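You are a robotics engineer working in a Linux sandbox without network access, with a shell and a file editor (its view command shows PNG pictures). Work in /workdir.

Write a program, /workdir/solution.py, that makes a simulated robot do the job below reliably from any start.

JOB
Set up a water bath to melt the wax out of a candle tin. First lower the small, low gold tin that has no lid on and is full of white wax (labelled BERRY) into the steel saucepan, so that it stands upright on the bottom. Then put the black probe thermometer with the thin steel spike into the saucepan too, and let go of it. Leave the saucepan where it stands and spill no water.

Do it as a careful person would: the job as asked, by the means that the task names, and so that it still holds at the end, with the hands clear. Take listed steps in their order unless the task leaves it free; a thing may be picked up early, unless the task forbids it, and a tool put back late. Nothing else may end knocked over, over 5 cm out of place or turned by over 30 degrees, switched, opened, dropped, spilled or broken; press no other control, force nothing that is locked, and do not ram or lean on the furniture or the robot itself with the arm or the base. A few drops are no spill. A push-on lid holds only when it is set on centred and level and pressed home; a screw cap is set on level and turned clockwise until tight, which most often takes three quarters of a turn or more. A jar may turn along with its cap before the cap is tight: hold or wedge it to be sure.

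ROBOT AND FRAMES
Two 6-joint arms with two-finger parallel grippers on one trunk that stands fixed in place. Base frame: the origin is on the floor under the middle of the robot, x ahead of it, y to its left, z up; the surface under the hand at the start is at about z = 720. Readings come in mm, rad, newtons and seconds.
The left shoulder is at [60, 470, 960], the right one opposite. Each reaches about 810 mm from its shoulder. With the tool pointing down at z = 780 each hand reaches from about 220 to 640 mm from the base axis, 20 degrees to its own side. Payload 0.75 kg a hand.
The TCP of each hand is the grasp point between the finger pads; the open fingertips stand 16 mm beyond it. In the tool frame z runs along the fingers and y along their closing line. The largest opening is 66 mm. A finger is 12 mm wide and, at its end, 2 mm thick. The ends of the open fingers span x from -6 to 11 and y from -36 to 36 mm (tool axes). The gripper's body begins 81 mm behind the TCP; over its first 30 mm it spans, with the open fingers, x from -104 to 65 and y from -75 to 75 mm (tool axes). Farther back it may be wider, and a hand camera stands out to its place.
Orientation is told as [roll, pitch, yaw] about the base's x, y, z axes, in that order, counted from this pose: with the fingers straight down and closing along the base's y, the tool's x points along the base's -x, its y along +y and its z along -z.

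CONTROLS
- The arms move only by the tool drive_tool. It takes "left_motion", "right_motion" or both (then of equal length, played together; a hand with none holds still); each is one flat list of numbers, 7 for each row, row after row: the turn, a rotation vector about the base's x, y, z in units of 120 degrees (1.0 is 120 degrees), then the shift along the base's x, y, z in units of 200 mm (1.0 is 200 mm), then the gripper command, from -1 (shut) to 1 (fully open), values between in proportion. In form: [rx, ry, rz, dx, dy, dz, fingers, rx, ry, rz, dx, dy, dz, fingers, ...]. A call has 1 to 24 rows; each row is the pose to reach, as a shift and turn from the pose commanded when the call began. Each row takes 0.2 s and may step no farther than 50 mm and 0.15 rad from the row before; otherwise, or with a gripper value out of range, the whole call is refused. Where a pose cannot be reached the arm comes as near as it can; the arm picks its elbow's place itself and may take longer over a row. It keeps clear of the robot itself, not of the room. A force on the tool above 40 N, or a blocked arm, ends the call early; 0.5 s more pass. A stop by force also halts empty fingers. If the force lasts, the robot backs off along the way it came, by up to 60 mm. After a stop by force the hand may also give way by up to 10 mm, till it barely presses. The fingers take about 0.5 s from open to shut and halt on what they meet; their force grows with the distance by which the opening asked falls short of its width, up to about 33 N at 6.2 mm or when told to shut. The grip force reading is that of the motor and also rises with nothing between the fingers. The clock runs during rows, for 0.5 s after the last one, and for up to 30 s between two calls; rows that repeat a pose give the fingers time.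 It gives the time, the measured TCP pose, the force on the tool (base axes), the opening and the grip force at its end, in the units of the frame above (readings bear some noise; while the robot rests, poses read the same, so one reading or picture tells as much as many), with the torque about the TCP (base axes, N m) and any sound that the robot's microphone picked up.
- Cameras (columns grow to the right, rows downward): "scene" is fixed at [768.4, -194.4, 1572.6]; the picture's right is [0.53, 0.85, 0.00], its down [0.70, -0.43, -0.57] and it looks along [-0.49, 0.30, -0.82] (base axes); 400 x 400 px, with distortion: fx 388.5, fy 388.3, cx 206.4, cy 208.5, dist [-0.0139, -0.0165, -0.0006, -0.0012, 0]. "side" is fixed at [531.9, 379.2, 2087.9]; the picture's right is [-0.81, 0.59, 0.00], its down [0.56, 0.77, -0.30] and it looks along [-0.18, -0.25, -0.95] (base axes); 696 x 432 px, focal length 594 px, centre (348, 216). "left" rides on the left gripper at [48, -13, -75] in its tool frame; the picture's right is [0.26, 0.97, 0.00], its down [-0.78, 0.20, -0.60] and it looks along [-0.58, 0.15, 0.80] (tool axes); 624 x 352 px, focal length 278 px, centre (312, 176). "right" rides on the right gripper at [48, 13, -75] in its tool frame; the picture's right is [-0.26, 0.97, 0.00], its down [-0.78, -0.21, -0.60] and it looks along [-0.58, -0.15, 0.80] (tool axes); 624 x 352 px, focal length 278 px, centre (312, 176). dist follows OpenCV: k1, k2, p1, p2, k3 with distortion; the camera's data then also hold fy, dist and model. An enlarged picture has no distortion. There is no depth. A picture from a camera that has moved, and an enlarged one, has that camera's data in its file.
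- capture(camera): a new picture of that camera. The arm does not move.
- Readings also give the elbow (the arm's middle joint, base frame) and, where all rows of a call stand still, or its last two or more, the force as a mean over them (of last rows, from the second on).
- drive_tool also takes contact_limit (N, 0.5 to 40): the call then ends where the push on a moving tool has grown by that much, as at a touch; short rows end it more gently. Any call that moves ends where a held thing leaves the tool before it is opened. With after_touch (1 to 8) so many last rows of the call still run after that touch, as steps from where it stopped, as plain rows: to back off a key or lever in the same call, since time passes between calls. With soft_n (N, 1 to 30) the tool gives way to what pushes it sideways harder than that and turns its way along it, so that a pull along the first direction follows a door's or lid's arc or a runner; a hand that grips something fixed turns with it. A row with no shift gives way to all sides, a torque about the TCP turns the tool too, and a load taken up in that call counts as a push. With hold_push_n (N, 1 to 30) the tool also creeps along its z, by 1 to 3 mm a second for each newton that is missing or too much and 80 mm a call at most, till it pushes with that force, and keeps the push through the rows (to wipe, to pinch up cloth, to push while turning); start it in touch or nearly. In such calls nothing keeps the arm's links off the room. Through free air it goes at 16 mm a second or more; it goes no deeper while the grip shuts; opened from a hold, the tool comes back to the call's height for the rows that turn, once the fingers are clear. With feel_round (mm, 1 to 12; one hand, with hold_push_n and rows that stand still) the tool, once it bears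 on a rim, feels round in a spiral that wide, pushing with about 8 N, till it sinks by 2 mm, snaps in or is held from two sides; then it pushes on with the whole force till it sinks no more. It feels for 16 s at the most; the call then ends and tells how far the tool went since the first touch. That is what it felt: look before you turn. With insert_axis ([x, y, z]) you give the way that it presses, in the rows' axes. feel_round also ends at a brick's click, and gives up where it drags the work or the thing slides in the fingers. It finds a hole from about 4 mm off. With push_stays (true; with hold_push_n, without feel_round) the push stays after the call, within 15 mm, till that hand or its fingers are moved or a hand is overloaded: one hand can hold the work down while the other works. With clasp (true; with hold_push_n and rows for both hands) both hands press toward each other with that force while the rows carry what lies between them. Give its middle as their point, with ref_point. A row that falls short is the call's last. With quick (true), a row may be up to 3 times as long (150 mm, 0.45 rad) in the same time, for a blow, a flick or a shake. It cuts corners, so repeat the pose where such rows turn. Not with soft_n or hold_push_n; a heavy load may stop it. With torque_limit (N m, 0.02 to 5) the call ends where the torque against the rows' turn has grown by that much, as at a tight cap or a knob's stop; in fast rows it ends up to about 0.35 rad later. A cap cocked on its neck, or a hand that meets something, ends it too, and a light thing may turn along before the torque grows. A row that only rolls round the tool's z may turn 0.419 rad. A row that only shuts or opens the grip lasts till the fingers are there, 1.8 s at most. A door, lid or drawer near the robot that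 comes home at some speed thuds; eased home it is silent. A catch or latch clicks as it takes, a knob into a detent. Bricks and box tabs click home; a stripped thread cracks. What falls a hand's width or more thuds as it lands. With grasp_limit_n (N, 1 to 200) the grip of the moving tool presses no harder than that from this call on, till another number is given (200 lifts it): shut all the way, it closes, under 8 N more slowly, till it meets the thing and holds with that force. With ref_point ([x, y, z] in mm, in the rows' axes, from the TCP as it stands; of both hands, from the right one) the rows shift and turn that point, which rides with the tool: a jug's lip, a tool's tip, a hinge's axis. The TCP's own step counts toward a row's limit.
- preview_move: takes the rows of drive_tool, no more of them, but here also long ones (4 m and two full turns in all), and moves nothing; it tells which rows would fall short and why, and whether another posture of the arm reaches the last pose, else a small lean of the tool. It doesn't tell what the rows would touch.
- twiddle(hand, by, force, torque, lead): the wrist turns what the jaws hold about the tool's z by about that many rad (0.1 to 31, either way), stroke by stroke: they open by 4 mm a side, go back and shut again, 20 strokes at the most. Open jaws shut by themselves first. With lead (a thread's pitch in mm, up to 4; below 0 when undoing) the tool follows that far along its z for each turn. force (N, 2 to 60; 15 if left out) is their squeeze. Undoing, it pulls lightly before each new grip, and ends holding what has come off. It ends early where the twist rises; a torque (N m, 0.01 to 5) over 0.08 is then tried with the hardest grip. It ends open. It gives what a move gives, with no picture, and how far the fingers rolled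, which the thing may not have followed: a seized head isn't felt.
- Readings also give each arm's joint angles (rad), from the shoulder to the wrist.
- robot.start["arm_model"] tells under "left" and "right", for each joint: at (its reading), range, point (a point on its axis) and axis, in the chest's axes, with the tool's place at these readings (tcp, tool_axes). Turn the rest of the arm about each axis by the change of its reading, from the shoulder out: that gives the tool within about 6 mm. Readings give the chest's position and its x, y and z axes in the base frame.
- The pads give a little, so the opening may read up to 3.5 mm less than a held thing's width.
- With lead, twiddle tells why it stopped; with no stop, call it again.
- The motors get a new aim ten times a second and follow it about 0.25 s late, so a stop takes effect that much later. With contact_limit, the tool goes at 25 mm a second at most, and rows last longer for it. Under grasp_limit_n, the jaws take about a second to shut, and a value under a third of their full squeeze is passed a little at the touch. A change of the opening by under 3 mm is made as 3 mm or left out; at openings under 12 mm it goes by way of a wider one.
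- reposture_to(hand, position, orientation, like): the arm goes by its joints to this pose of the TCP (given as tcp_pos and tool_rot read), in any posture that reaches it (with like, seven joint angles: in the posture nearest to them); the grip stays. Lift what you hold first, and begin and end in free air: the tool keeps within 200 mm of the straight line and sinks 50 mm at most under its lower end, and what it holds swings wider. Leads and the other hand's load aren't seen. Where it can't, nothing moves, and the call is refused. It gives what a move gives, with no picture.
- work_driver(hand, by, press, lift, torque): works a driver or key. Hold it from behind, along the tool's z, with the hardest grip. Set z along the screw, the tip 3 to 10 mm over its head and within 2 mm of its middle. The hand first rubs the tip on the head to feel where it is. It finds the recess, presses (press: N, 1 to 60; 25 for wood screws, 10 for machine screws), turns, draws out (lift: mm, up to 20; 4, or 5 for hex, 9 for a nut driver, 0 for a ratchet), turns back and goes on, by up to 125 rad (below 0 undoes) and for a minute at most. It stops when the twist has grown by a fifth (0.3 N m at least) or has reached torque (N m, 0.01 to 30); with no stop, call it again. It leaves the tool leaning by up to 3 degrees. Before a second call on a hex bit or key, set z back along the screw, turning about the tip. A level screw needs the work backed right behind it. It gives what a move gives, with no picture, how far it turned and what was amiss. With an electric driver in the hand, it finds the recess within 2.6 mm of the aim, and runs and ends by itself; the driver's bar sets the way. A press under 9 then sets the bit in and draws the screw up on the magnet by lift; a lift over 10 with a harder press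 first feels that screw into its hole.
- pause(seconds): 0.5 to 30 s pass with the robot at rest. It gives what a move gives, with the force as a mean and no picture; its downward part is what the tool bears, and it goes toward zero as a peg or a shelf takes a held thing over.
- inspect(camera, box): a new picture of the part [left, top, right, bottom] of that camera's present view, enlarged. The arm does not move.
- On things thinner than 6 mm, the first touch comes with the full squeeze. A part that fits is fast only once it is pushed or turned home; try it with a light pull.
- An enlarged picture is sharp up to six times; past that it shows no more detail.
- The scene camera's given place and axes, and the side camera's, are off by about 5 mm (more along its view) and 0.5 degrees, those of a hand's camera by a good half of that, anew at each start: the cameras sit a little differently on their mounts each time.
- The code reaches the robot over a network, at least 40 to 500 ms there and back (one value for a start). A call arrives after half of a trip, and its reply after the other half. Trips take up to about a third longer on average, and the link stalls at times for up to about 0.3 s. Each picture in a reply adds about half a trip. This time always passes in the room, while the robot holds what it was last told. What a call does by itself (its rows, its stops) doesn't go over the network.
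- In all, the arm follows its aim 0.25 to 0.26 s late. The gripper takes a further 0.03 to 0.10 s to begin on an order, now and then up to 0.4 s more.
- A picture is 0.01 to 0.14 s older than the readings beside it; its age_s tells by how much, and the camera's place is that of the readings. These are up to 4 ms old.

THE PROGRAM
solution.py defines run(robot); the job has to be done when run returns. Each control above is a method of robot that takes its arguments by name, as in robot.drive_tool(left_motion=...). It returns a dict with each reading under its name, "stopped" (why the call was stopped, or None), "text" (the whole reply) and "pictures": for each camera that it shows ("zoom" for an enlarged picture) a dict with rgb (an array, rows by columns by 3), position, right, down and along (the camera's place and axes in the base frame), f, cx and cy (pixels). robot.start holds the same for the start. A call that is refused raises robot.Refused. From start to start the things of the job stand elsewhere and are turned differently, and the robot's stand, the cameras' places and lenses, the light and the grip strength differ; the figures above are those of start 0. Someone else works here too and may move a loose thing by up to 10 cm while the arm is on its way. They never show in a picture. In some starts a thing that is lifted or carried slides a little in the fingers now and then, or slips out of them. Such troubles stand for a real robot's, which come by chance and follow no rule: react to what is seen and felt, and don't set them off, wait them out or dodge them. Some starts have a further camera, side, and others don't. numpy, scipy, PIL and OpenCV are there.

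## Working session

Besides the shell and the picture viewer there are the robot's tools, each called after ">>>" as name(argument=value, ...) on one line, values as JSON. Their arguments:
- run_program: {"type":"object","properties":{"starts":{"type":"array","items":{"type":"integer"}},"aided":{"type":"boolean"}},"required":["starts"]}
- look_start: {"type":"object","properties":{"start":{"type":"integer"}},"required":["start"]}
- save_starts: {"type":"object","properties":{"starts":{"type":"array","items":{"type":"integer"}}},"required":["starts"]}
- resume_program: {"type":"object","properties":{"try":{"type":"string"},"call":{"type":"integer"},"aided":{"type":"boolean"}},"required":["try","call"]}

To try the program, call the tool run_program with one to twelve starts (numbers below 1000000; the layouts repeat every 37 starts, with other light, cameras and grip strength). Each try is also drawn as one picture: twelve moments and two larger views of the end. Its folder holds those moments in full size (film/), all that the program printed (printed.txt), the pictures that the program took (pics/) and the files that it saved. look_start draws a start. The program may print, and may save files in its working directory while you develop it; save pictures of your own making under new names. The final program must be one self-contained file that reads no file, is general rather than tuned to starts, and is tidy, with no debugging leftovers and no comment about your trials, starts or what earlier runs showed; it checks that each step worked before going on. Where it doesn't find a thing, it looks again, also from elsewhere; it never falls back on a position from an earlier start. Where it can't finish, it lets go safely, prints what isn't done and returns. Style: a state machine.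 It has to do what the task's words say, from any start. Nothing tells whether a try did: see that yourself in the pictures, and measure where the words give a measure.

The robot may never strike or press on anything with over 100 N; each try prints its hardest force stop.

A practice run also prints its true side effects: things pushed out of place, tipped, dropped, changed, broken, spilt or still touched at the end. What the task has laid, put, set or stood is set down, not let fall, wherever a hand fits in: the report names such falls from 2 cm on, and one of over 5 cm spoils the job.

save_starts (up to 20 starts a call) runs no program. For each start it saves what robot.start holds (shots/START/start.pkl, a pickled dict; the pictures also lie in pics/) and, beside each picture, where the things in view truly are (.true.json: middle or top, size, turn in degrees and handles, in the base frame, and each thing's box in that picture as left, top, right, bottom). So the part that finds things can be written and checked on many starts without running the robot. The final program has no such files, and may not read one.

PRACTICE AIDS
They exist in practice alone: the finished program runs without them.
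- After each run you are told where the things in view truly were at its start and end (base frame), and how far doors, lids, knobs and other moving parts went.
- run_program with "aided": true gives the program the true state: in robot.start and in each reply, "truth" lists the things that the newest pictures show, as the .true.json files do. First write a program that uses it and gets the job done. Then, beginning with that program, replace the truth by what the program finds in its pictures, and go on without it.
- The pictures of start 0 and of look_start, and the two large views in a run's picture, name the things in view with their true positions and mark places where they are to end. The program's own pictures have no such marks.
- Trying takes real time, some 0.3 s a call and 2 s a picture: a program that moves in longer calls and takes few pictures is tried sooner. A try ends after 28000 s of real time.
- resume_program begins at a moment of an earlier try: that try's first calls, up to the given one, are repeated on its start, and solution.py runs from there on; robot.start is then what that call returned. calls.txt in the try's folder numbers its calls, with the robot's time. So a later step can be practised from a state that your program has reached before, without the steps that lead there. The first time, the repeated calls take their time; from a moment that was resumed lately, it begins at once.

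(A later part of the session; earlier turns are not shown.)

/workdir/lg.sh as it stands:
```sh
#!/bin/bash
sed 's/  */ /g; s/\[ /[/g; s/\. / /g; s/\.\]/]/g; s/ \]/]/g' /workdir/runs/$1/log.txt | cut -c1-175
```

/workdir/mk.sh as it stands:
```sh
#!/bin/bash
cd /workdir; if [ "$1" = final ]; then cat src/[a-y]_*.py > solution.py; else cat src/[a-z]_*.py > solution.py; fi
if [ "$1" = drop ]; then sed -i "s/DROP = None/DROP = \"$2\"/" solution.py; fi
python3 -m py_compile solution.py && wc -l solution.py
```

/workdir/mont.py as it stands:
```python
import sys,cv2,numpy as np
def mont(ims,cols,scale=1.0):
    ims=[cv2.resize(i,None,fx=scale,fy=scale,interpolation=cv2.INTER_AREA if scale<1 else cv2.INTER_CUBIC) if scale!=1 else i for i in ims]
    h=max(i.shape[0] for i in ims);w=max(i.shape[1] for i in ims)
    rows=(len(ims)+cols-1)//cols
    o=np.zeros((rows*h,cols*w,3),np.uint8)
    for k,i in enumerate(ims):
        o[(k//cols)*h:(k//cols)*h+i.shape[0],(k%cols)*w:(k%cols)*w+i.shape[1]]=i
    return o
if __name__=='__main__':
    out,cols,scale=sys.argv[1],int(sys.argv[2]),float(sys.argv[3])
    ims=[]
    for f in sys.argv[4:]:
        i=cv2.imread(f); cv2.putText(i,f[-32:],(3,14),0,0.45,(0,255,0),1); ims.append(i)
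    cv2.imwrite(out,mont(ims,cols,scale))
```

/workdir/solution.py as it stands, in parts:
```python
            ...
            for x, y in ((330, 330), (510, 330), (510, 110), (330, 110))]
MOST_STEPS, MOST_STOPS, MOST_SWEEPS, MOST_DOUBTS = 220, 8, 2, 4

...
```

View /workdir/runs/025_start71/film.png

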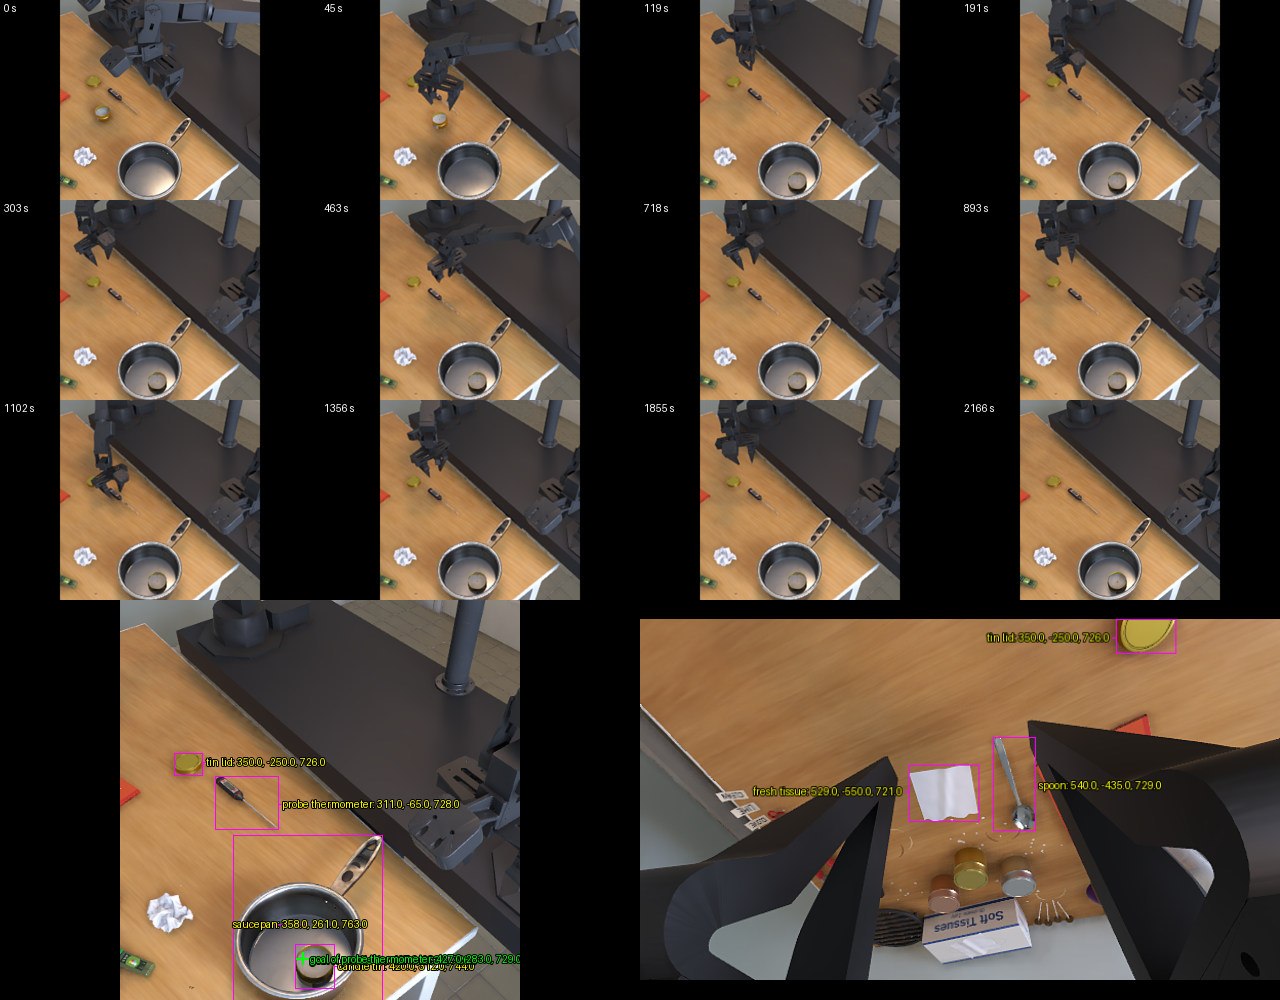

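View /workdir/runs/025_start73/film.png

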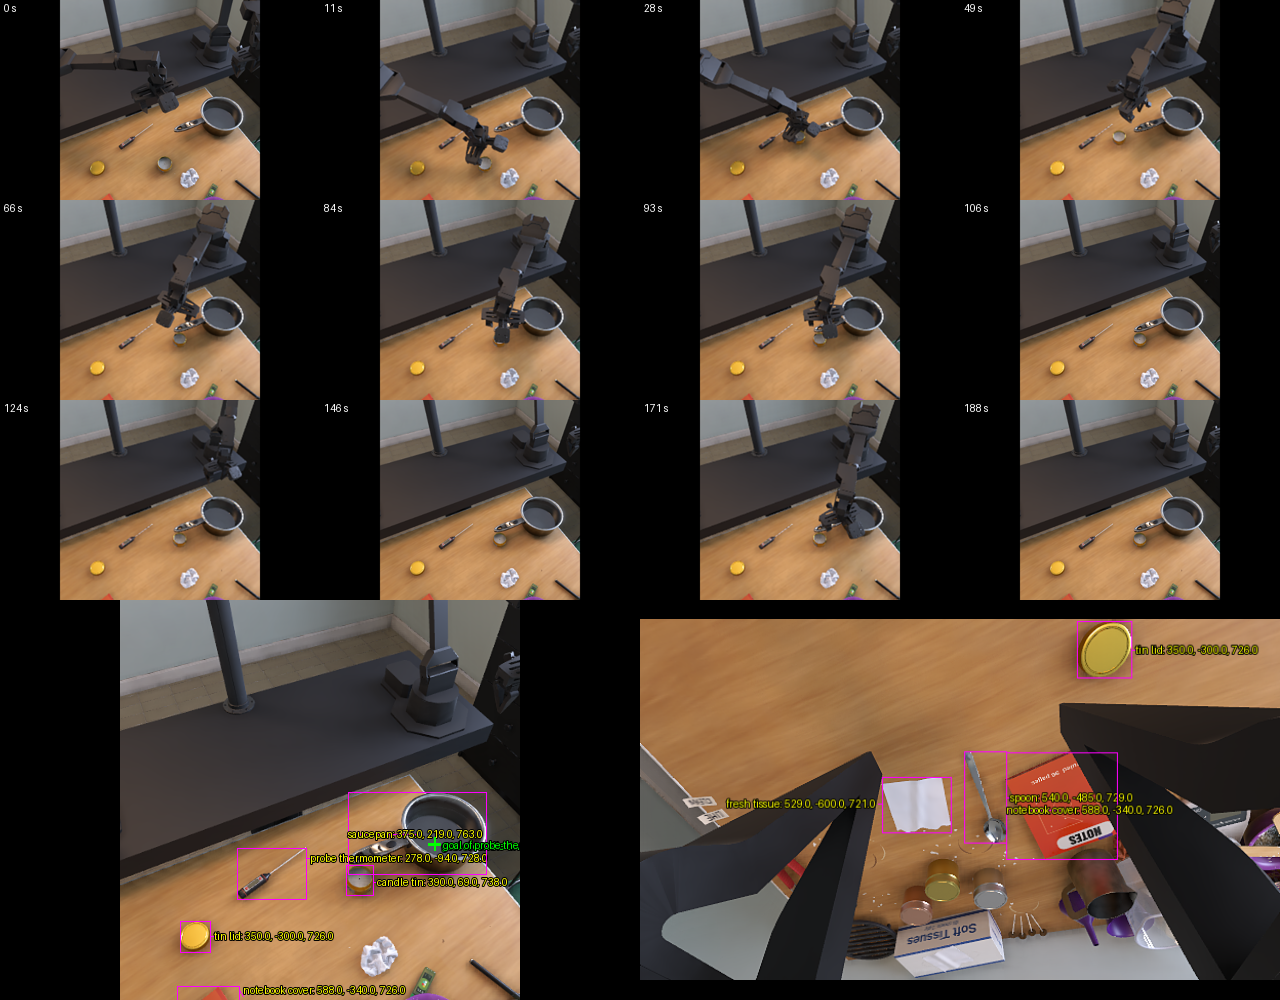

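```bash
cd /workdir; for s in 67 71 73; do echo == $s; ls runs/025_start$s; ls runs/025_start$s/pics | wc -l; done; cut -c1-160 runs/025_start73/calls.txt | sed -n 1,12p
```

```text
== 67
calls.txt
film
film.png
pics
printed.txt
solution.py
234
== 71
calls.txt
film
film.png
pics
printed.txt
solution.py
578
== 73
calls.txt
film
film.png
pics
printed.txt
solution.py
184
1 0.1 s capture
2 0.4 s inspect
3 0.7 s inspect
4 2.2 s inspect
5 2.9 s capture
6 5.5 s drive_tool
7 8.0 s drive_tool
8 8.8 s drive_tool
9 9.6 s drive_tool
10 9.7 s capture
11 11.1 s drive_tool
12 11.3 s capture
```

View /workdir/runs/025_start67/film.png

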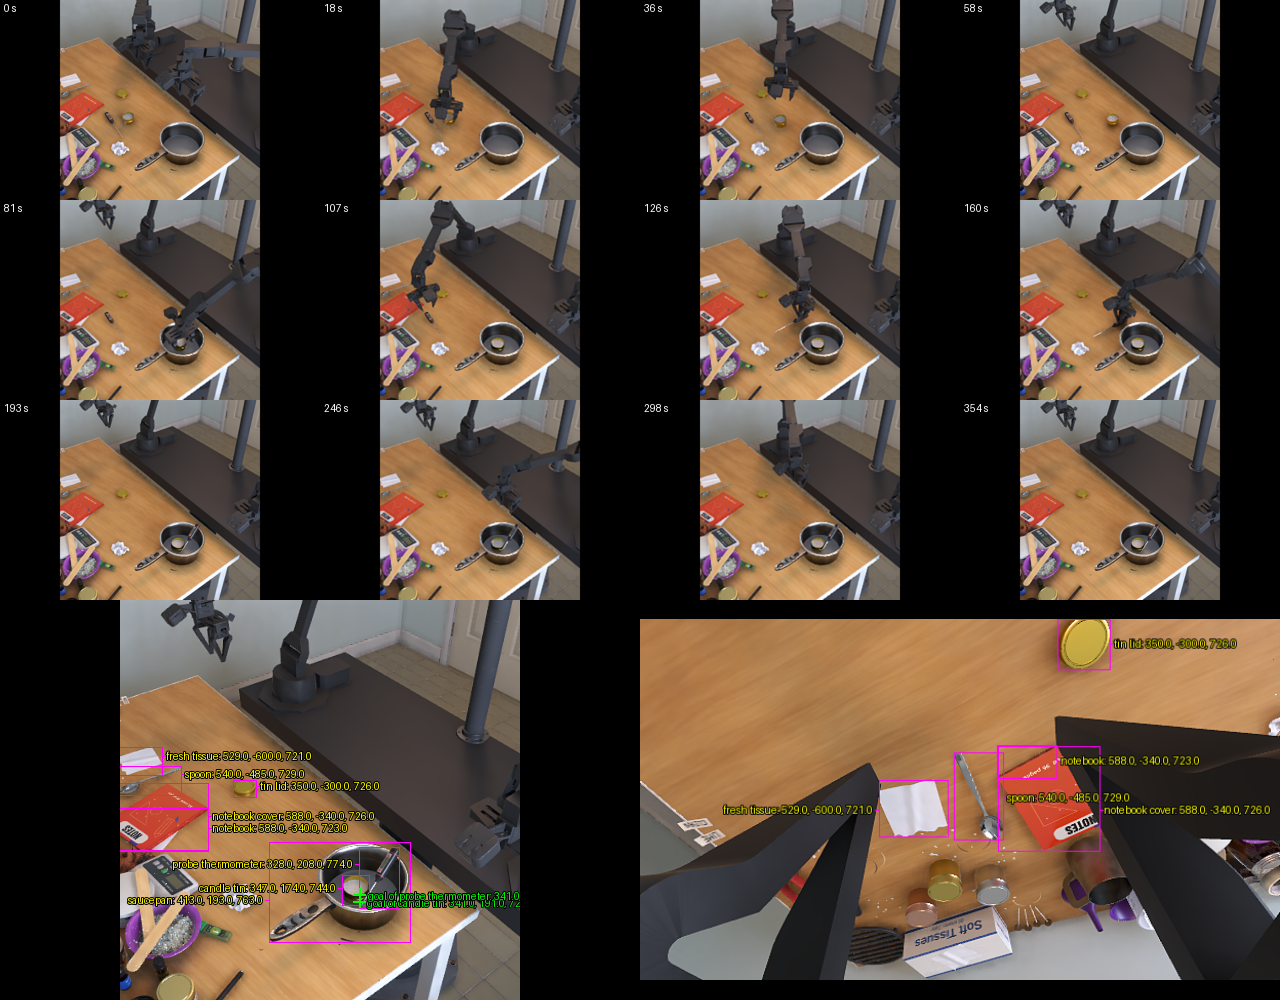

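```bash
cd /workdir && ./mk.sh && sed -i 's/^MOST_STEPS, MOST_STOPS, MOST_SWEEPS, MOST_DOUBTS = 220/MOST_STEPS, MOST_STOPS, MOST_SWEEPS, MOST_DOUBTS = 60/' solution.py && grep -n '^MOST_STEPS' solution.py
```

```text
1583 solution.py
1091:MOST_STEPS, MOST_STOPS, MOST_SWEEPS, MOST_DOUBTS = 60, 8, 2, 4
```

>>> run_program(starts=[67,71,73])

```text
start 67: the program ran to its end; ended at 178 s after 165 calls; force stops 0; side effects: none; picture: runs/026_start67/film.png
truly, at the start (base frame, mm): candle tin middle [428.0, -106.0, 738.0], turned 74.0 degrees; saucepan top [341.0, 191.0, 726.0], turned 2.0 degrees; probe thermometer middle [502.0, -118.0, 728.0], turned 85.0 degrees; saucepan middle [413.0, 193.0, 763.0], turned 2.0 degrees; tin lid middle [350.0, -300.0, 726.0], turned -90.0 degrees; crumpled tissue middle [555.0, 24.0, 729.0], its own corners [[528.0, 60.0, 726.0], [534.0, -3.0, 720.0], [582.0, -6.0, 720.0], [576.0, 49.0, 721.0]], 61% lying open; scale power button middle [657.0, -133.0, 744.0], slid to -0.0 (shut 0.0, open 1.0); scale tare button middle [659.0, -150.0, 744.0], slid to -0.0 (shut 0.0, open 1.0); scale light button middle [662.0, -167.0, 744.0], slid to -0.0 (shut 0.0, open 1.0)
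truly, at the end (base frame, mm): candle tin middle [345.0, 217.0, 744.0], turned 26.0 degrees; saucepan top [343.0, 190.0, 726.0], turned 2.0 degrees; probe thermometer middle [335.0, 179.0, 773.0], turned -2.0 degrees; saucepan middle [415.0, 193.0, 763.0], turned 2.0 degrees; thermometer power button middle [273.0, 184.0, 818.0], slid to -0.0 (shut 0.0, open 1.0); thermometer hold button middle [306.0, 182.0, 800.0], slid to -0.0 (shut 0.0, open 1.0); tin lid middle [350.0, -300.0, 726.0], turned -90.0 degrees; spoon middle [540.0, -485.0, 729.0], turned 6.0 degrees; fresh tissue middle [529.0, -600.0, 721.0], its own corners [[480.0, -545.0, 721.0], [470.0, -644.0, 720.0], [573.0, -655.0, 720.0], [582.0, -556.0, 720.0]], 100% lying open
truly, parts that move: scale power button slides from 0 (shut) to 1 (open) mm: -0 at the start, -0 to -0 on the way, -0 at the end; scale tare button slides from 0 (shut) to 1 (open) mm: -0 at the start, -0 to -0 on the way, -0 at the end; scale light button slides from 0 (shut) to 1 (open) mm: -0 at the start, -0 to -0 on the way, -0 at the end; thermometer hold button slides from 0 (shut) to 1 (open) mm: -0 at the start, -0 to -0 on the way, -0 at the end; thermometer power button slides from 0 (shut) to 1 (open) mm: -0 at the start, -0 to -0 on the way, -0 at the end; notebook cover turns from 0 (shut) to 178 (open) degrees: -0 at the start, -0 to -0 on the way, -0 at the end; lighter button slides from 0 (shut) to 4 (open) mm: -0 at the start, -0 to -0 on the way, -0 at the end; gas knob turns from 0 (shut) to -120 (open) degrees: -0 at the start, -0 to -0 on the way, -0 at the end
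Done: the tin stands in the saucepan and the thermometer leans in it.
t178 surveys 1 approaches 5 grasps 4

start 71: the program ran to its end; ended at 523 s after 360 calls; force stops 0; side effects: none; picture: runs/026_start71/film.png
truly, at the start (base frame, mm): candle tin middle [412.0, -49.0, 738.0], turned 64.0 degrees; saucepan top [427.0, 283.0, 726.0], turned -162.0 degrees; probe thermometer middle [311.0, -65.0, 728.0], turned 97.0 degrees; saucepan middle [359.0, 261.0, 763.0], turned -162.0 degrees; tin lid middle [350.0, -250.0, 726.0], turned -90.0 degrees; crumpled tissue middle [555.0, 74.0, 729.0], its own corners [[528.0, 110.0, 726.0], [534.0, 47.0, 720.0], [582.0, 44.0, 720.0], [576.0, 99.0, 721.0]], 61% lying open
truly, at the end (base frame, mm): candle tin middle [436.0, 307.0, 744.0], turned 156.0 degrees; saucepan top [427.0, 283.0, 726.0], turned -162.0 degrees; probe thermometer middle [311.0, -65.0, 728.0], turned 97.0 degrees; saucepan middle [359.0, 261.0, 763.0], turned -162.0 degrees; tin lid middle [350.0, -250.0, 726.0], turned -90.0 degrees; fresh tissue middle [529.0, -550.0, 721.0], its own corners [[481.0, -495.0, 721.0], [470.0, -594.0, 720.0], [573.0, -605.0, 720.0], [582.0, -505.0, 720.0]], 100% lying open; spoon middle [540.0, -435.0, 729.0], turned 6.0 degrees; thermometer power button middle [320.0, -141.0, 738.0], slid to -0.0 (shut 0.0, open 1.0)
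truly, parts that move: thermometer hold button slides from 0 (shut) to 1 (open) mm: -0 at the start, -0 to -0 on the way, -0 at the end; thermometer power button slides from 0 (shut) to 1 (open) mm: -0 at the start, -0 to -0 on the way, -0 at the end; scale power button slides from 0 (shut) to 1 (open) mm: -0 at the start, -0 to -0 on the way, -0 at the end; scale tare button slides from 0 (shut) to 1 (open) mm: -0 at the start, -0 to -0 on the way, -0 at the end; scale light button slides from 0 (shut) to 1 (open) mm: -0 at the start, -0 to -0 on the way, -0 at the end; notebook cover turns from 0 (shut) to 178 (open) degrees: -0 at the start, -0 to -0 on the way, -0 at the end; lighter button slides from 0 (shut) to 4 (open) mm: -0 at the start, -0 to -0 on the way, -0 at the end; gas knob turns from 0 (shut) to -120 (open) degrees: -0 at the start, -0 to -0 on the way, -0 at the end
Not done: not seen to be in the saucepan: thermometer
t523 surveys 1 approaches 24 grasps 2

start 73: the program ran to its end; ended at 176 s after 157 calls; force stops 0; side effects: none; picture: runs/026_start73/film.png
truly, at the start (base frame, mm): candle tin middle [463.0, -42.0, 738.0], turned 6.0 degrees; saucepan top [380.0, 291.0, 726.0], turned -94.0 degrees; probe thermometer middle [278.0, -94.0, 728.0], turned 105.0 degrees; saucepan middle [375.0, 219.0, 763.0], turned -94.0 degrees; crumpled tissue middle [555.0, 24.0, 729.0], its own corners [[528.0, 60.0, 726.0], [534.0, -3.0, 720.0], [582.0, -6.0, 720.0], [576.0, 49.0, 721.0]], 61% lying open; tin lid middle [350.0, -300.0, 726.0], turned -90.0 degrees; lighter middle [644.0, 68.0, 726.0], turned -60.0 degrees; scale power button middle [657.0, -133.0, 744.0], slid to -0.0 (shut 0.0, open 1.0); scale tare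 button middle [659.0, -150.0, 744.0], slid to -0.0 (shut 0.0, open 1.0); scale light button middle [662.0, -167.0, 744.0], slid to -0.0 (shut 0.0, open 1.0); wooden stick middle [734.0, -47.0, 765.0], turned -108.0 degrees; wooden stick middle [736.0, 28.0, 765.0], turned -148.0 degrees
truly, at the end (base frame, mm): candle tin middle [389.0, 309.0, 744.0], turned 64.0 degrees; saucepan top [380.0, 291.0, 726.0], turned -94.0 degrees; probe thermometer middle [362.0, 279.0, 774.0], turned -35.0 degrees; saucepan middle [375.0, 219.0, 763.0], turned -94.0 degrees; thermometer power button middle [312.0, 316.0, 820.0], slid to -0.0 (shut 0.0, open 1.0); thermometer hold button middle [339.0, 297.0, 801.0], slid to -0.0 (shut 0.0, open 1.0); tin lid middle [350.0, -300.0, 726.0], turned -90.0 degrees; spoon middle [540.0, -485.0, 729.0], turned 6.0 degrees; fresh tissue middle [529.0, -600.0, 721.0], its own corners [[480.0, -545.0, 721.0], [470.0, -644.0, 720.0], [573.0, -655.0, 720.0], [582.0, -556.0, 720.0]], 100% lying open
truly, parts that move: scale power button slides from 0 (shut) to 1 (open) mm: -0 at the start, -0 to -0 on the way, -0 at the end; scale tare button slides from 0 (shut) to 1 (open) mm: -0 at the start, -0 to -0 on the way, -0 at the end; scale light button slides from 0 (shut) to 1 (open) mm: -0 at the start, -0 to -0 on the way, -0 at the end; thermometer hold button slides from 0 (shut) to 1 (open) mm: -0 at the start, -0 to -0 on the way, -0 at the end; thermometer power button slides from 0 (shut) to 1 (open) mm: -0 at the start, -0 to -0 on the way, -0 at the end; lighter button slides from 0 (shut) to 4 (open) mm: -0 at the start, -0 to -0 on the way, -0 at the end; notebook cover turns from 0 (shut) to 178 (open) degrees: -0 at the start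, -0 to -0 on the way, -0 at the end; gas knob turns from 0 (shut) to -120 (open) degrees: -0 at the start, -0 to -0 on the way, -0 at the end
Done: the tin stands in the saucepan and the thermometer leans in it.
t176 surveys 1 approaches 4 grasps 4
```

```bash
cd /workdir; ./lg.sh 026_start71 > /tmp/l71.txt; grep -n '==' /tmp/l71.txt | cut -c1-170 | sed -n 1,40p
```

```text
1:== survey t0
5:== plan t0
7:== approach t6 right candle tin cost 6.6 src [417.8 -40.7 720] hold [0.9 0 26.1] [0 -10 0] place [380 20 720] 60 skew [0 0 0]
21:== grasp t15 right candle tin cost 6.6 src [413.1 -48.7 717.6] hold [0.9 0 26.1] [0 -10 0] place [380 20 720] 60 skew [2.2 -2.4 0]
28:== bring t19 right candle tin cost 6.6 src [413.1 -48.7 717.6] hold [-0.7 0.1 27.2] [-0.1 -8.9 -0] place [380 20 720] 60 skew [2.2 -2.4 0]
33:== set_down t20 right candle tin cost 6.6 src [413.1 -48.7 717.6] hold [-0.8 -0 27.9] [-0.1 -8.5 -0] place [380 20 717.6] 60 skew [2.2 -2.4 0]
45:== release t28 right candle tin cost 6.6 src [413.1 -48.7 717.6] hold [-0.7 0.1 27.8] [-0.1 -8.6 -0] place [380 20 717.6] 60 skew [2.2 -2.4 0]
50:== plan t31 right candle tin cost 6.6 src [413.1 -48.7 717.6] hold [-0.7 0.1 27.8] [-0.1 -8.6 -0] place [380 20 717.6] 60 skew [2.2 -2.4 0]
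53:== view_pan t37 left candle tin cost 1.9 src [381.2 21.9 718.4] hold [4 0 25.5] [0 5 0] place [429.3 308.8 726] -90 skew [0 0 0]
58:== plan t39 left candle tin cost 1.9 src [381.2 21.9 718.4] hold [4 0 25.5] [0 5 0] place [429.3 308.8 726] -90 skew [1 -0.6 0]
59:== approach t39 left candle tin cost 1.9 src [381.2 21.9 718.4] hold [4 0 25.5] [0 5 0] place [406.3 272.7 728.8] 30 skew [1 -0.6 0]
77:== grasp t56 left candle tin cost 1.9 src [380.3 24.2 718.7] hold [4 0 25.5] [0 5 0] place [406.3 272.7 728.8] 30 skew [0 2.1 0]
84:== bring t60 left candle tin cost 1.9 src [380.3 24.2 718.7] hold [4.6 -0.4 25.5] [0.3 5.8 -0] place [406.3 272.7 728.8] 30 skew [0 2.1 0]
91:== set_down t64 left candle tin cost 1.9 src [380.3 24.2 718.7] hold [4.5 -0.9 37.7] [1 6.4 -0] place [436.6 305.3 725.2] -120 skew [0 2.1 0]
102:== release t72 left candle tin cost 1.9 src [380.3 24.2 718.7] hold [4.5 -0.4 38.8] [-0.2 7.7 -0.1] place [436.6 305.3 725.2] -120 skew [0 2.1 0]
106:== check_pan t76 left candle tin cost 1.9 src [380.3 24.2 718.7] hold [4.5 -0.4 38.8] [-0.2 7.7 -0.1] place [436.6 305.3 725.2] -120 skew [0 2.1 0]
111:== plan t77 left thermometer cost 1.9 src [380.3 24.2 718.7] hold [4.5 -0.4 38.8] [-0.2 7.7 -0.1] place [436.6 305.3 725.2] -120 skew [2.2 0.7 0]
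113:== approach t85 right thermometer cost 6.8 src [325.2 -113.1 720] hold [1.7 0 19.1] [0 -7 0] place [320 -20 720] 0 skew [2.2 -2.4 0]
137:== plan t105 right thermometer cost 6.8 src [320.2 -146.4 730] hold [1.7 0 19.1] [0 -7 0] place [320 -20 720] 0 skew [-0 -0.3 -0]
138:== approach t105 right thermometer cost 7.5 src [320.2 -146.4 730] hold [1.7 0 19.1] [0 -7 0] place [320 -20 720] 0 skew [-0 -0.3 -0]
147:== plan t116 right thermometer cost 7.5 src [324.1 -126.6 720.9] hold [1.7 0 19.1] [0 -7 0] place [320 -20 720] 0 skew [-0 -0.3 -0]
148:== approach t116 right thermometer cost 6.8 src [324.1 -126.6 720.9] hold [1.7 0 19.1] [0 -7 0] place [320 -20 720] 0 skew [-0 -0.3 -0]
173:== plan t143 right thermometer cost 6.8 src [317.6 -121.5 716.9] hold [1.7 0 19.1] [0 -7 0] place [320 -20 720] 0 skew [0.3 -0.6 -0]
176:== approach t151 left thermometer cost 6.7 src [317.6 -121.5 716.9] hold [-0.9 -0.9 21.6] [4.9 -21 0.9] place [365.6 303.5 793.7] -30 skew [2.2 0.7 0]
183:== plan t156 left thermometer cost 6.7 src [323.5 -119.7 716] hold [-0.9 -0.9 21.6] [4.9 -21 0.9] place [365.6 303.5 793.7] -30 skew [2.2 0.7 0]
187:== approach t166 right thermometer cost 6.8 src [323.5 -119.7 716] hold [1.7 0 19.1] [0 -7 0] place [320 -20 720] 0 skew [0.3 -0.6 -0]
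211:== plan t186 right thermometer cost 6.8 src [320.1 -146.3 730.1] hold [1.7 0 19.1] [0 -7 0] place [320 -20 720] 0 skew [-0 -0.3 -0]
212:== approach t186 right thermometer cost 7.5 src [320.1 -146.3 730.1] hold [1.7 0 19.1] [0 -7 0] place [320 -20 720] 0 skew [-0 -0.3 -0]
221:== plan t198 right thermometer cost 7.5 src [324.1 -126.2 720.9] hold [1.7 0 19.1] [0 -7 0] place [320 -20 720] 0 skew [-0 -0.3 -0]
222:== approach t198 right thermometer cost 6.8 src [324.1 -126.2 720.9] hold [1.7 0 19.1] [0 -7 0] place [320 -20 720] 0 skew [-0 -0.3 -0]
249:== plan t228 right thermometer cost 6.8 src [320.1 -145.9 730.4] hold [1.7 0 19.1] [0 -7 0] place [320 -20 720] 0 skew [0 -0.3 -0]
250:== approach t228 right thermometer cost 7.5 src [320.1 -145.9 730.4] hold [1.7 0 19.1] [0 -7 0] place [320 -20 720] 0 skew [0 -0.3 -0]
259:== plan t241 right thermometer cost 7.5 src [324.2 -126.2 721.1] hold [1.7 0 19.1] [0 -7 0] place [320 -20 720] 0 skew [0 -0.3 -0]
260:== approach t241 right thermometer cost 6.8 src [324.2 -126.2 721.1] hold [1.7 0 19.1] [0 -7 0] place [320 -20 720] 0 skew [0 -0.3 -0]
286:== plan t269 right thermometer cost 6.8 src [320.2 -146.3 730.3] hold [1.7 0 19.1] [0 -7 0] place [320 -20 720] 0 skew [-0.2 -0.1 -0]
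287:== approach t269 right thermometer cost 7.5 src [320.2 -146.3 730.3] hold [1.7 0 19.1] [0 -7 0] place [320 -20 720] 0 skew [-0.2 -0.1 -0]
296:== plan t281 right thermometer cost 7.5 src [324.2 -127 721.1] hold [1.7 0 19.1] [0 -7 0] place [320 -20 720] 0 skew [-0.2 -0.1 -0]
297:== approach t281 right thermometer cost 6.8 src [324.2 -127 721.1] hold [1.7 0 19.1] [0 -7 0] place [320 -20 720] 0 skew [-0.2 -0.1 -0]
323:== plan t309 right thermometer cost 6.8 src [319.9 -146.3 730] hold [1.7 0 19.1] [0 -7 0] place [320 -20 720] 0 skew [-0.1 -0.2 -0]
324:== approach t309 right thermometer cost 7.5 src [319.9 -146.3 730] hold [1.7 0 19.1] [0 -7 0] place [320 -20 720] 0 skew [-0.1 -0.2 -0]
```

```bash
cd /workdir && n=$(grep -n '== check_pan' /tmp/l71.txt | head -1 | cut -d: -f1); sed -n "$n,+75p" /tmp/l71.txt
```

```text
== check_pan t76 left candle tin cost 1.9 src [380.3 24.2 718.7] hold [4.5 -0.4 38.8] [-0.2 7.7 -0.1] place [436.6 305.3 725.2] -120 skew [0 2.1 0]
 l t76 cmd [0 0 52] [0 0 0] got [2.7 -1.6 50.8] [-0.1 -0.4 -0.4] at [429.5 296 883.8] F [-3 2 -9] op 66.0 
 l t77 cmd [27.5 46 42.4] [-4.6 4.4 0.2] got [26.7 42.6 42.3] [-5 4.4 0.7] at [456.2 338.6 926.1] F [-2 0 -8] op 66.0 
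 fit o026 sauce ok sup 0.93 seen 0.80 [422.7 278.8 720.8] d [-1.8 -5.7 1.6] n [2 1.6] yaw -162
 fit o026 candl ok sup 0.86 seen 1.00 [436.7 307.1 721.5] d [-0.8 -1.7 -2.6] n [0.6 1.7] yaw -0
== plan t77 left thermometer cost 1.9 src [380.3 24.2 718.7] hold [4.5 -0.4 38.8] [-0.2 7.7 -0.1] place [436.6 305.3 725.2] -120 skew [2.2 0.7 0]
 l t85 cmd [-156.3 131.5 103.9] [-3.7 4 119.1] got [-147.8 130.8 118.7] [-0.5 -2.2 118.7] at [308.4 469.4 1044.8] F [12 -1 5] op 66.0 
== approach t85 right thermometer cost 6.8 src [325.2 -113.1 720] hold [1.7 0 19.1] [0 -7 0] place [320 -20 720] 0 skew [2.2 -2.4 0]
 r t88 cmd [27.1 315.9 -175.4] [4.9 -0.6 96.7] got [24.3 310.7 -174.3] [4.4 -2.7 96.3] at [326.8 -154.5 886.1] F [-10 -11 0] op 49.9 
 r t90 cmd [2.8 5.2 -40.9] [0.1 -0.7 0.4] got [6.2 10.2 -37.7] [0.9 -1.1 0.4] at [333 -144.3 848.4] F [3 2 6] op 49.9 
 fit o027 therm NO sup 0.64 seen 1.00 [319.8 -105.4 692] d [-5.4 7.7 -28] n [0 0] yaw 101
 fit o027 therm ok sup 0.76 seen 0.75 [318.8 -121.3 716.1] d [-6.4 -8.2 -3.9] n [0 0] yaw -80
 fit o027 therm ok sup 0.95 seen 0.98 [318.7 -120.9 717.3] d [-2.5 -1.8 -2.7] n [0 0] yaw 99
 r t92 cmd [-13.3 17.2 -47.5] [-0.8 0.3 2.5] got [-13.1 16.4 -48.3] [-0.7 0.2 2.7] at [319.9 -127.9 800.1] F [2 1 6] op 49.9 
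 fit o028 therm ok sup 0.91 seen 0.96 [318.9 -119.6 715.7] d [0.1 1.4 -1.6] n [0.3 -1.8] yaw 100
 r t93 cmd [-0.2 3.6 -33.8] [1.6 0.5 0.2] got [-1.9 5.1 -33.8] [1.2 0.7 0.6] at [318 -122.8 766.3] F [1 1 6] op 49.9 
 fit o029 therm ok sup 0.76 seen 0.97 [318.3 -120.4 715.1] d [-1 1.8 -0.4] n [0.2 -1.2] yaw 100
 fit o029 therm ok sup 0.76 seen 0.97 [318.3 -120.4 715.1] d [-1 1.8 -0.4] n [0.2 -1.2] yaw 100
 fit o029 therm ok sup 0.75 seen 0.97 [318.3 -120.4 715.1] d [1 3.8 -0.4] n [0.2 -1.2] yaw 100
 r t95 cmd [0.3 2 -24.2] [1.6 -0 -0.2] got [0.4 3.3 -23.6] [1.6 -0.2 -0.2] at [318.4 -119.5 742.7] F [1 4 6] op 49.9 
 r t96 cmd [-0 -0 -3] [0 0 0] got [0.4 -0.1 -3.1] [0.4 0.2 -0.3] at [318.8 -119.6 739.6] F [2 4 5] op 49.9 
 r t97 cmd [-0 -0 -3] [0 0 0] got [-0.6 -0.7 -3.9] [-0.1 0.1 -0.1] at [318.2 -120.3 735.7] F [-1 1 6] op 49.9 
 r t98 cmd [-0 -0 -1.5] [0 0 0] got [0.6 0.2 -0.5] [0.1 -0.1 -0] at [318.8 -120.1 735.2] F [2 3 8] op 49.9 
 r t98 cmd [-0 -0 -1.5] [0 0 0] got [0.1 0 -0.1] [-0 -0 -0] at [318.9 -120.1 735.1] F [-1 -2 12] op 49.7 
 r t99 cmd [0 0 2.9] [0 0 0] got [0 0 0] [0 0 0] at [318.9 -120.1 735.1] F [-2 0 7] op 49.7 
 fit o030 therm NO sup 0.62 seen 1.00 [317.6 -119.8 715.7] d [-0.8 1.7 0.6] n [0 0] yaw 100
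 fit o030 therm ok sup 0.68 seen 0.45 [320.2 -146.4 730] d [1.7 -25 15] n [0 0] yaw -80
 fit o030 therm NO sup 0.04 seen 0.89 [284.2 88 710.7] d [-14.3 -0.6 -4.4] n [0 0] yaw -11
 fit o030 therm NO sup 0.46 seen 0.68 [316.9 -119 713.5] d [4.5 0.5 -1.5] n [0 0] yaw -76
 r t104 cmd [1.8 -11.6 91.3] [0 0 -0] got [-2.5 -15.3 75.2] [-1.5 1.3 0.2] at [316.4 -135.4 810.3] F [6 8 -10] op 49.9 
 r t105 cmd [4.3 3.7 16.1] [1.5 -1.3 -0.2] got [3.2 1.4 14.7] [0.8 -1.1 -0.3] at [319.6 -134 825] F [2 3 -8] op 49.9 
== plan t105 right thermometer cost 6.8 src [320.2 -146.4 730] hold [1.7 0 19.1] [0 -7 0] place [320 -20 720] 0 skew [-0 -0.3 -0]
== approach t105 right thermometer cost 7.5 src [320.2 -146.4 730] hold [1.7 0 19.1] [0 -7 0] place [320 -20 720] 0 skew [-0 -0.3 -0]
 r t108 cmd [0 0 60] [0 0 0] got [1.2 1.3 58.5] [0.3 0.1 0.3] at [320.8 -132.7 883.5] F [-2 0 -10] op 49.9 
 r t113 cmd [-5.2 16.8 1.1] [-6.4 2.4 -136.6] got [-1.4 17.5 17.3] [-8.1 -0.7 -136.9] at [319.4 -115.2 900.8] F [-10 -14 -1] op 49.9 
 r t115 cmd [-1.7 5.4 0.4] [-2.6 -4.7 -43.3] got [-1.2 6.1 0.3] [-2.9 -5 -42.8] at [318.2 -109.1 901.1] F [-9 -15 -2] op 49.9 
 r t116 cmd [-4.3 -1.4 -16.1] [2.6 -2.4 0] got [-5 -1.2 -26.5] [1.5 -1.5 -0.4] at [313.2 -110.3 874.6] F [11 15 -2] op 49.9 
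 r t116 cmd [0.7 -0.2 -19.3] [1.2 -1 0.5] got [0.8 0.4 -12.9] [1.6 -1.2 0.5] at [314 -109.9 861.7] F [8 10 2] op 49.9 
 fit o031 therm NO sup 0.34 seen 1.00 [324.2 -151.3 687] d [4.1 -4.8 -43.1] n [0 0] yaw -81
 fit o031 therm NO sup 0.51 seen 0.70 [323.7 -148.4 688.3] d [3.6 -1.9 -41.8] n [0 0] yaw 100
 fit o031 therm ok sup 0.88 seen 0.74 [324.1 -126.6 720.9] d [-0 -2.1 -9.1] n [0 0] yaw 99
== plan t116 right thermometer cost 7.5 src [324.1 -126.6 720.9] hold [1.7 0 19.1] [0 -7 0] place [320 -20 720] 0 skew [-0 -0.3 -0]
== approach t116 right thermometer cost 6.8 src [324.1 -126.6 720.9] hold [1.7 0 19.1] [0 -7 0] place [320 -20 720] 0 skew [-0 -0.3 -0]
 r t121 cmd [0 0 23.3] [0 0 0] got [-2 -3.3 9.6] [-0.9 0.4 -0.3] at [312 -113.2 871.3] F [-1 -2 -9] op 49.9 
 r t122 cmd [2 3.3 13.7] [0.9 -0.4 0.3] got [2.5 3.3 13.3] [0.4 -0.3 0.2] at [314.5 -109.9 884.6] F [-1 -2 -9] op 49.9 
 r t126 cmd [11.7 -40 0.3] [4.4 5.5 136] got [12.3 -35.7 5.9] [8.2 10.2 135.8] at [326.8 -145.6 890.5] F [13 14 -3] op 49.9 
 r t128 cmd [3.7 -12.7 0.1] [3.9 -3.2 43.1] got [3.4 -13.2 2] [5 -2 43.3] at [330.2 -158.8 892.5] F [12 14 -1] op 49.9 
 r t129 cmd [-0.3 -3.8 -46.3] [4.5 -3.3 -0.5] got [-0.5 -3 -38.4] [5.1 -3.6 -0.2] at [329.7 -161.8 854.1] F [6 9 0] op 49.9 
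 fit o032 therm ok sup 0.87 seen 1.00 [317.6 -125.9 712.5] d [-6.6 0.6 -8.4] n [0 0] yaw 100
 r t131 cmd [-11.1 29.8 -58] [-0.6 0.4 0.5] got [-11.6 24.4 -54.3] [-0.3 0 0.2] at [318.1 -137.4 799.8] F [-8 -10 5] op 49.9 
 r t132 cmd [0.5 5.4 -3.7] [-0.3 0.4 0.3] got [1.3 6.9 -3.8] [-0 0.1 0.2] at [319.4 -130.5 796] F [-10 -12 3] op 49.9 
 fit o033 therm ok sup 0.84 seen 0.96 [318.5 -122.2 713.7] d [1 3.7 1.2] n [0 -0.2] yaw 100
 r t133 cmd [-0.5 5.9 -31.4] [-0.1 0.3 0.5] got [-1.9 5 -30.6] [-0.2 0.7 0.6] at [317.5 -125.5 765.4] F [-8 -10 5] op 49.9 
 fit o034 therm ok sup 0.69 seen 0.99 [317.8 -121.5 715.7] d [-0.7 1 2] n [-0.1 0.7] yaw 100
 fit o034 therm ok sup 0.69 seen 0.99 [317.8 -121.5 715.7] d [-0.7 1 2] n [-0.1 0.7] yaw 100
 fit o034 therm NO sup 0.06 seen 0.82 [308.1 84.6 711.1] d [1.5 -0.9 -2.6] n [1 -0.2] yaw -13
 fit o034 therm ok sup 0.68 seen 0.99 [317.8 -121.3 715.4] d [-2.7 -0.8 1.7] n [-0.1 0.4] yaw 100
 r t136 cmd [0.1 5.3 -22.7] [-0.5 -0.5 -0.3] got [0.4 5.6 -22.5] [-0.5 -0.6 -0.1] at [317.9 -119.9 742.9] F [-7 -11 6] op 49.9 
 r t136 cmd [-0 -0 -3] [0 0 0] got [0.1 0.3 -4.2] [0 -0.1 -0] at [318 -119.6 738.7] F [-8 -11 6] op 49.9 
 r t137 cmd [-0 -0 -3] [0 0 0] got [-0.1 0.1 -2.9] [0 0 0] at [317.9 -119.5 735.8] F [-7 -11 7] op 49.9 
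 r t138 cmd [-0 -0 -1.5] [0 0 0] got [0.2 0.2 -0.5] [-0 -0 -0] at [318.1 -119.3 735.3] F [-8 -12 9] op 49.9 
 fit o035 therm NO sup 0.65 seen 1.00 [317.6 -119.9 716.3] d [-0.1 1 0.5] n [0 0] yaw 100
 fit o035 therm ok sup 0.68 seen 0.77 [317.6 -121.5 716.9] d [-0.2 -0.5 1.2] n [0 0] yaw -80
 fit o035 therm NO sup 0.04 seen 0.91 [281 89.8 712.9] d [-20.8 2.7 -2.8] n [0 0] yaw -14
 fit o035 therm NO sup 0.55 seen 0.77 [317 -119.5 714.6] d [7.3 -2.6 -1.2] n [0 0] yaw -78
 r t142 cmd [1.8 -11 91.3] [0 0 -0] got [0.2 -11 75.5] [-1 0.8 0.2] at [318.3 -130.3 810.8] F [4 6 -8] op 49.9 
 r t143 cmd [1.6 -0 15.8] [1 -0.8 -0.2] got [2.1 0.4 15.8] [0.6 -0.9 -0.4] at [320.4 -129.9 826.6] F [4 6 -10] op 49.9 
== plan t143 right thermometer cost 6.8 src [317.6 -121.5 716.9] hold [1.7 0 19.1] [0 -7 0] place [320 -20 720] 0 skew [0.3 -0.6 -0]
 r t147 cmd [0 0 58.4] [0 0 0] got [-0.5 -0.1 55.3] [-0 0.3 0] at [319.9 -130 881.9] F [-2 0 -9] op 49.9 
 r t151 cmd [-20 -339.9 148.1] [-6.2 4.1 -99.9] got [-15.8 -332.6 159.7] [-7.8 2.6 -99.3] at [304.1 -462.6 1041.6] F [2 2 -10] op 49.9 
== approach t151 left thermometer cost 6.7 src [317.6 -121.5 716.9] hold [-0.9 -0.9 21.6] [4.9 -21 0.9] place [365.6 303.5 793.7] -30 skew [2.2 0.7 0]
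 l t155 cmd [-9.8 -530.8 -160.4] [-13.2 -20.6 -77.4] got [-11.9 -524 -166.4] [-13 -19 -77.7] at [293.8 -54.1 879] F [-8 18 1] op 49.9 
 l t156 cmd [2.1 -6.8 -47.2] [-0.6 -0.8 -0.5] got [5.3 -11.4 -40.6] [-1.3 -1.4 -1.2] at [299.1 -65.5 838.4] F [3 -5 5] op 49.9 
 l t156 cmd [-3.2 4.6 -6.6] [0.7 0.6 0.7] got [-2.4 1.7 -6.4] [0.3 0.3 0.6] at [296.7 -63.8 832] F [2 -3 3] op 49.9 
 fit o036 therm NO sup 0.53 seen 1.00 [323 -119.6 717.9] d [5.4 1.9 1.1] n [0 0] yaw -81
 fit o036 therm ok sup 0.80 seen 0.80 [323.5 -119.7 716] d [6 1.7 -0.8] n [0 0] yaw 99
```

```bash
cd /workdir && python3 mont.py v/m1.png 2 1.15 runs/026_start71/o028.jpg runs/026_start71/o029.jpg runs/026_start71/o030.jpg runs/026_start71/o035.jpg
```

```text
(no output)
```

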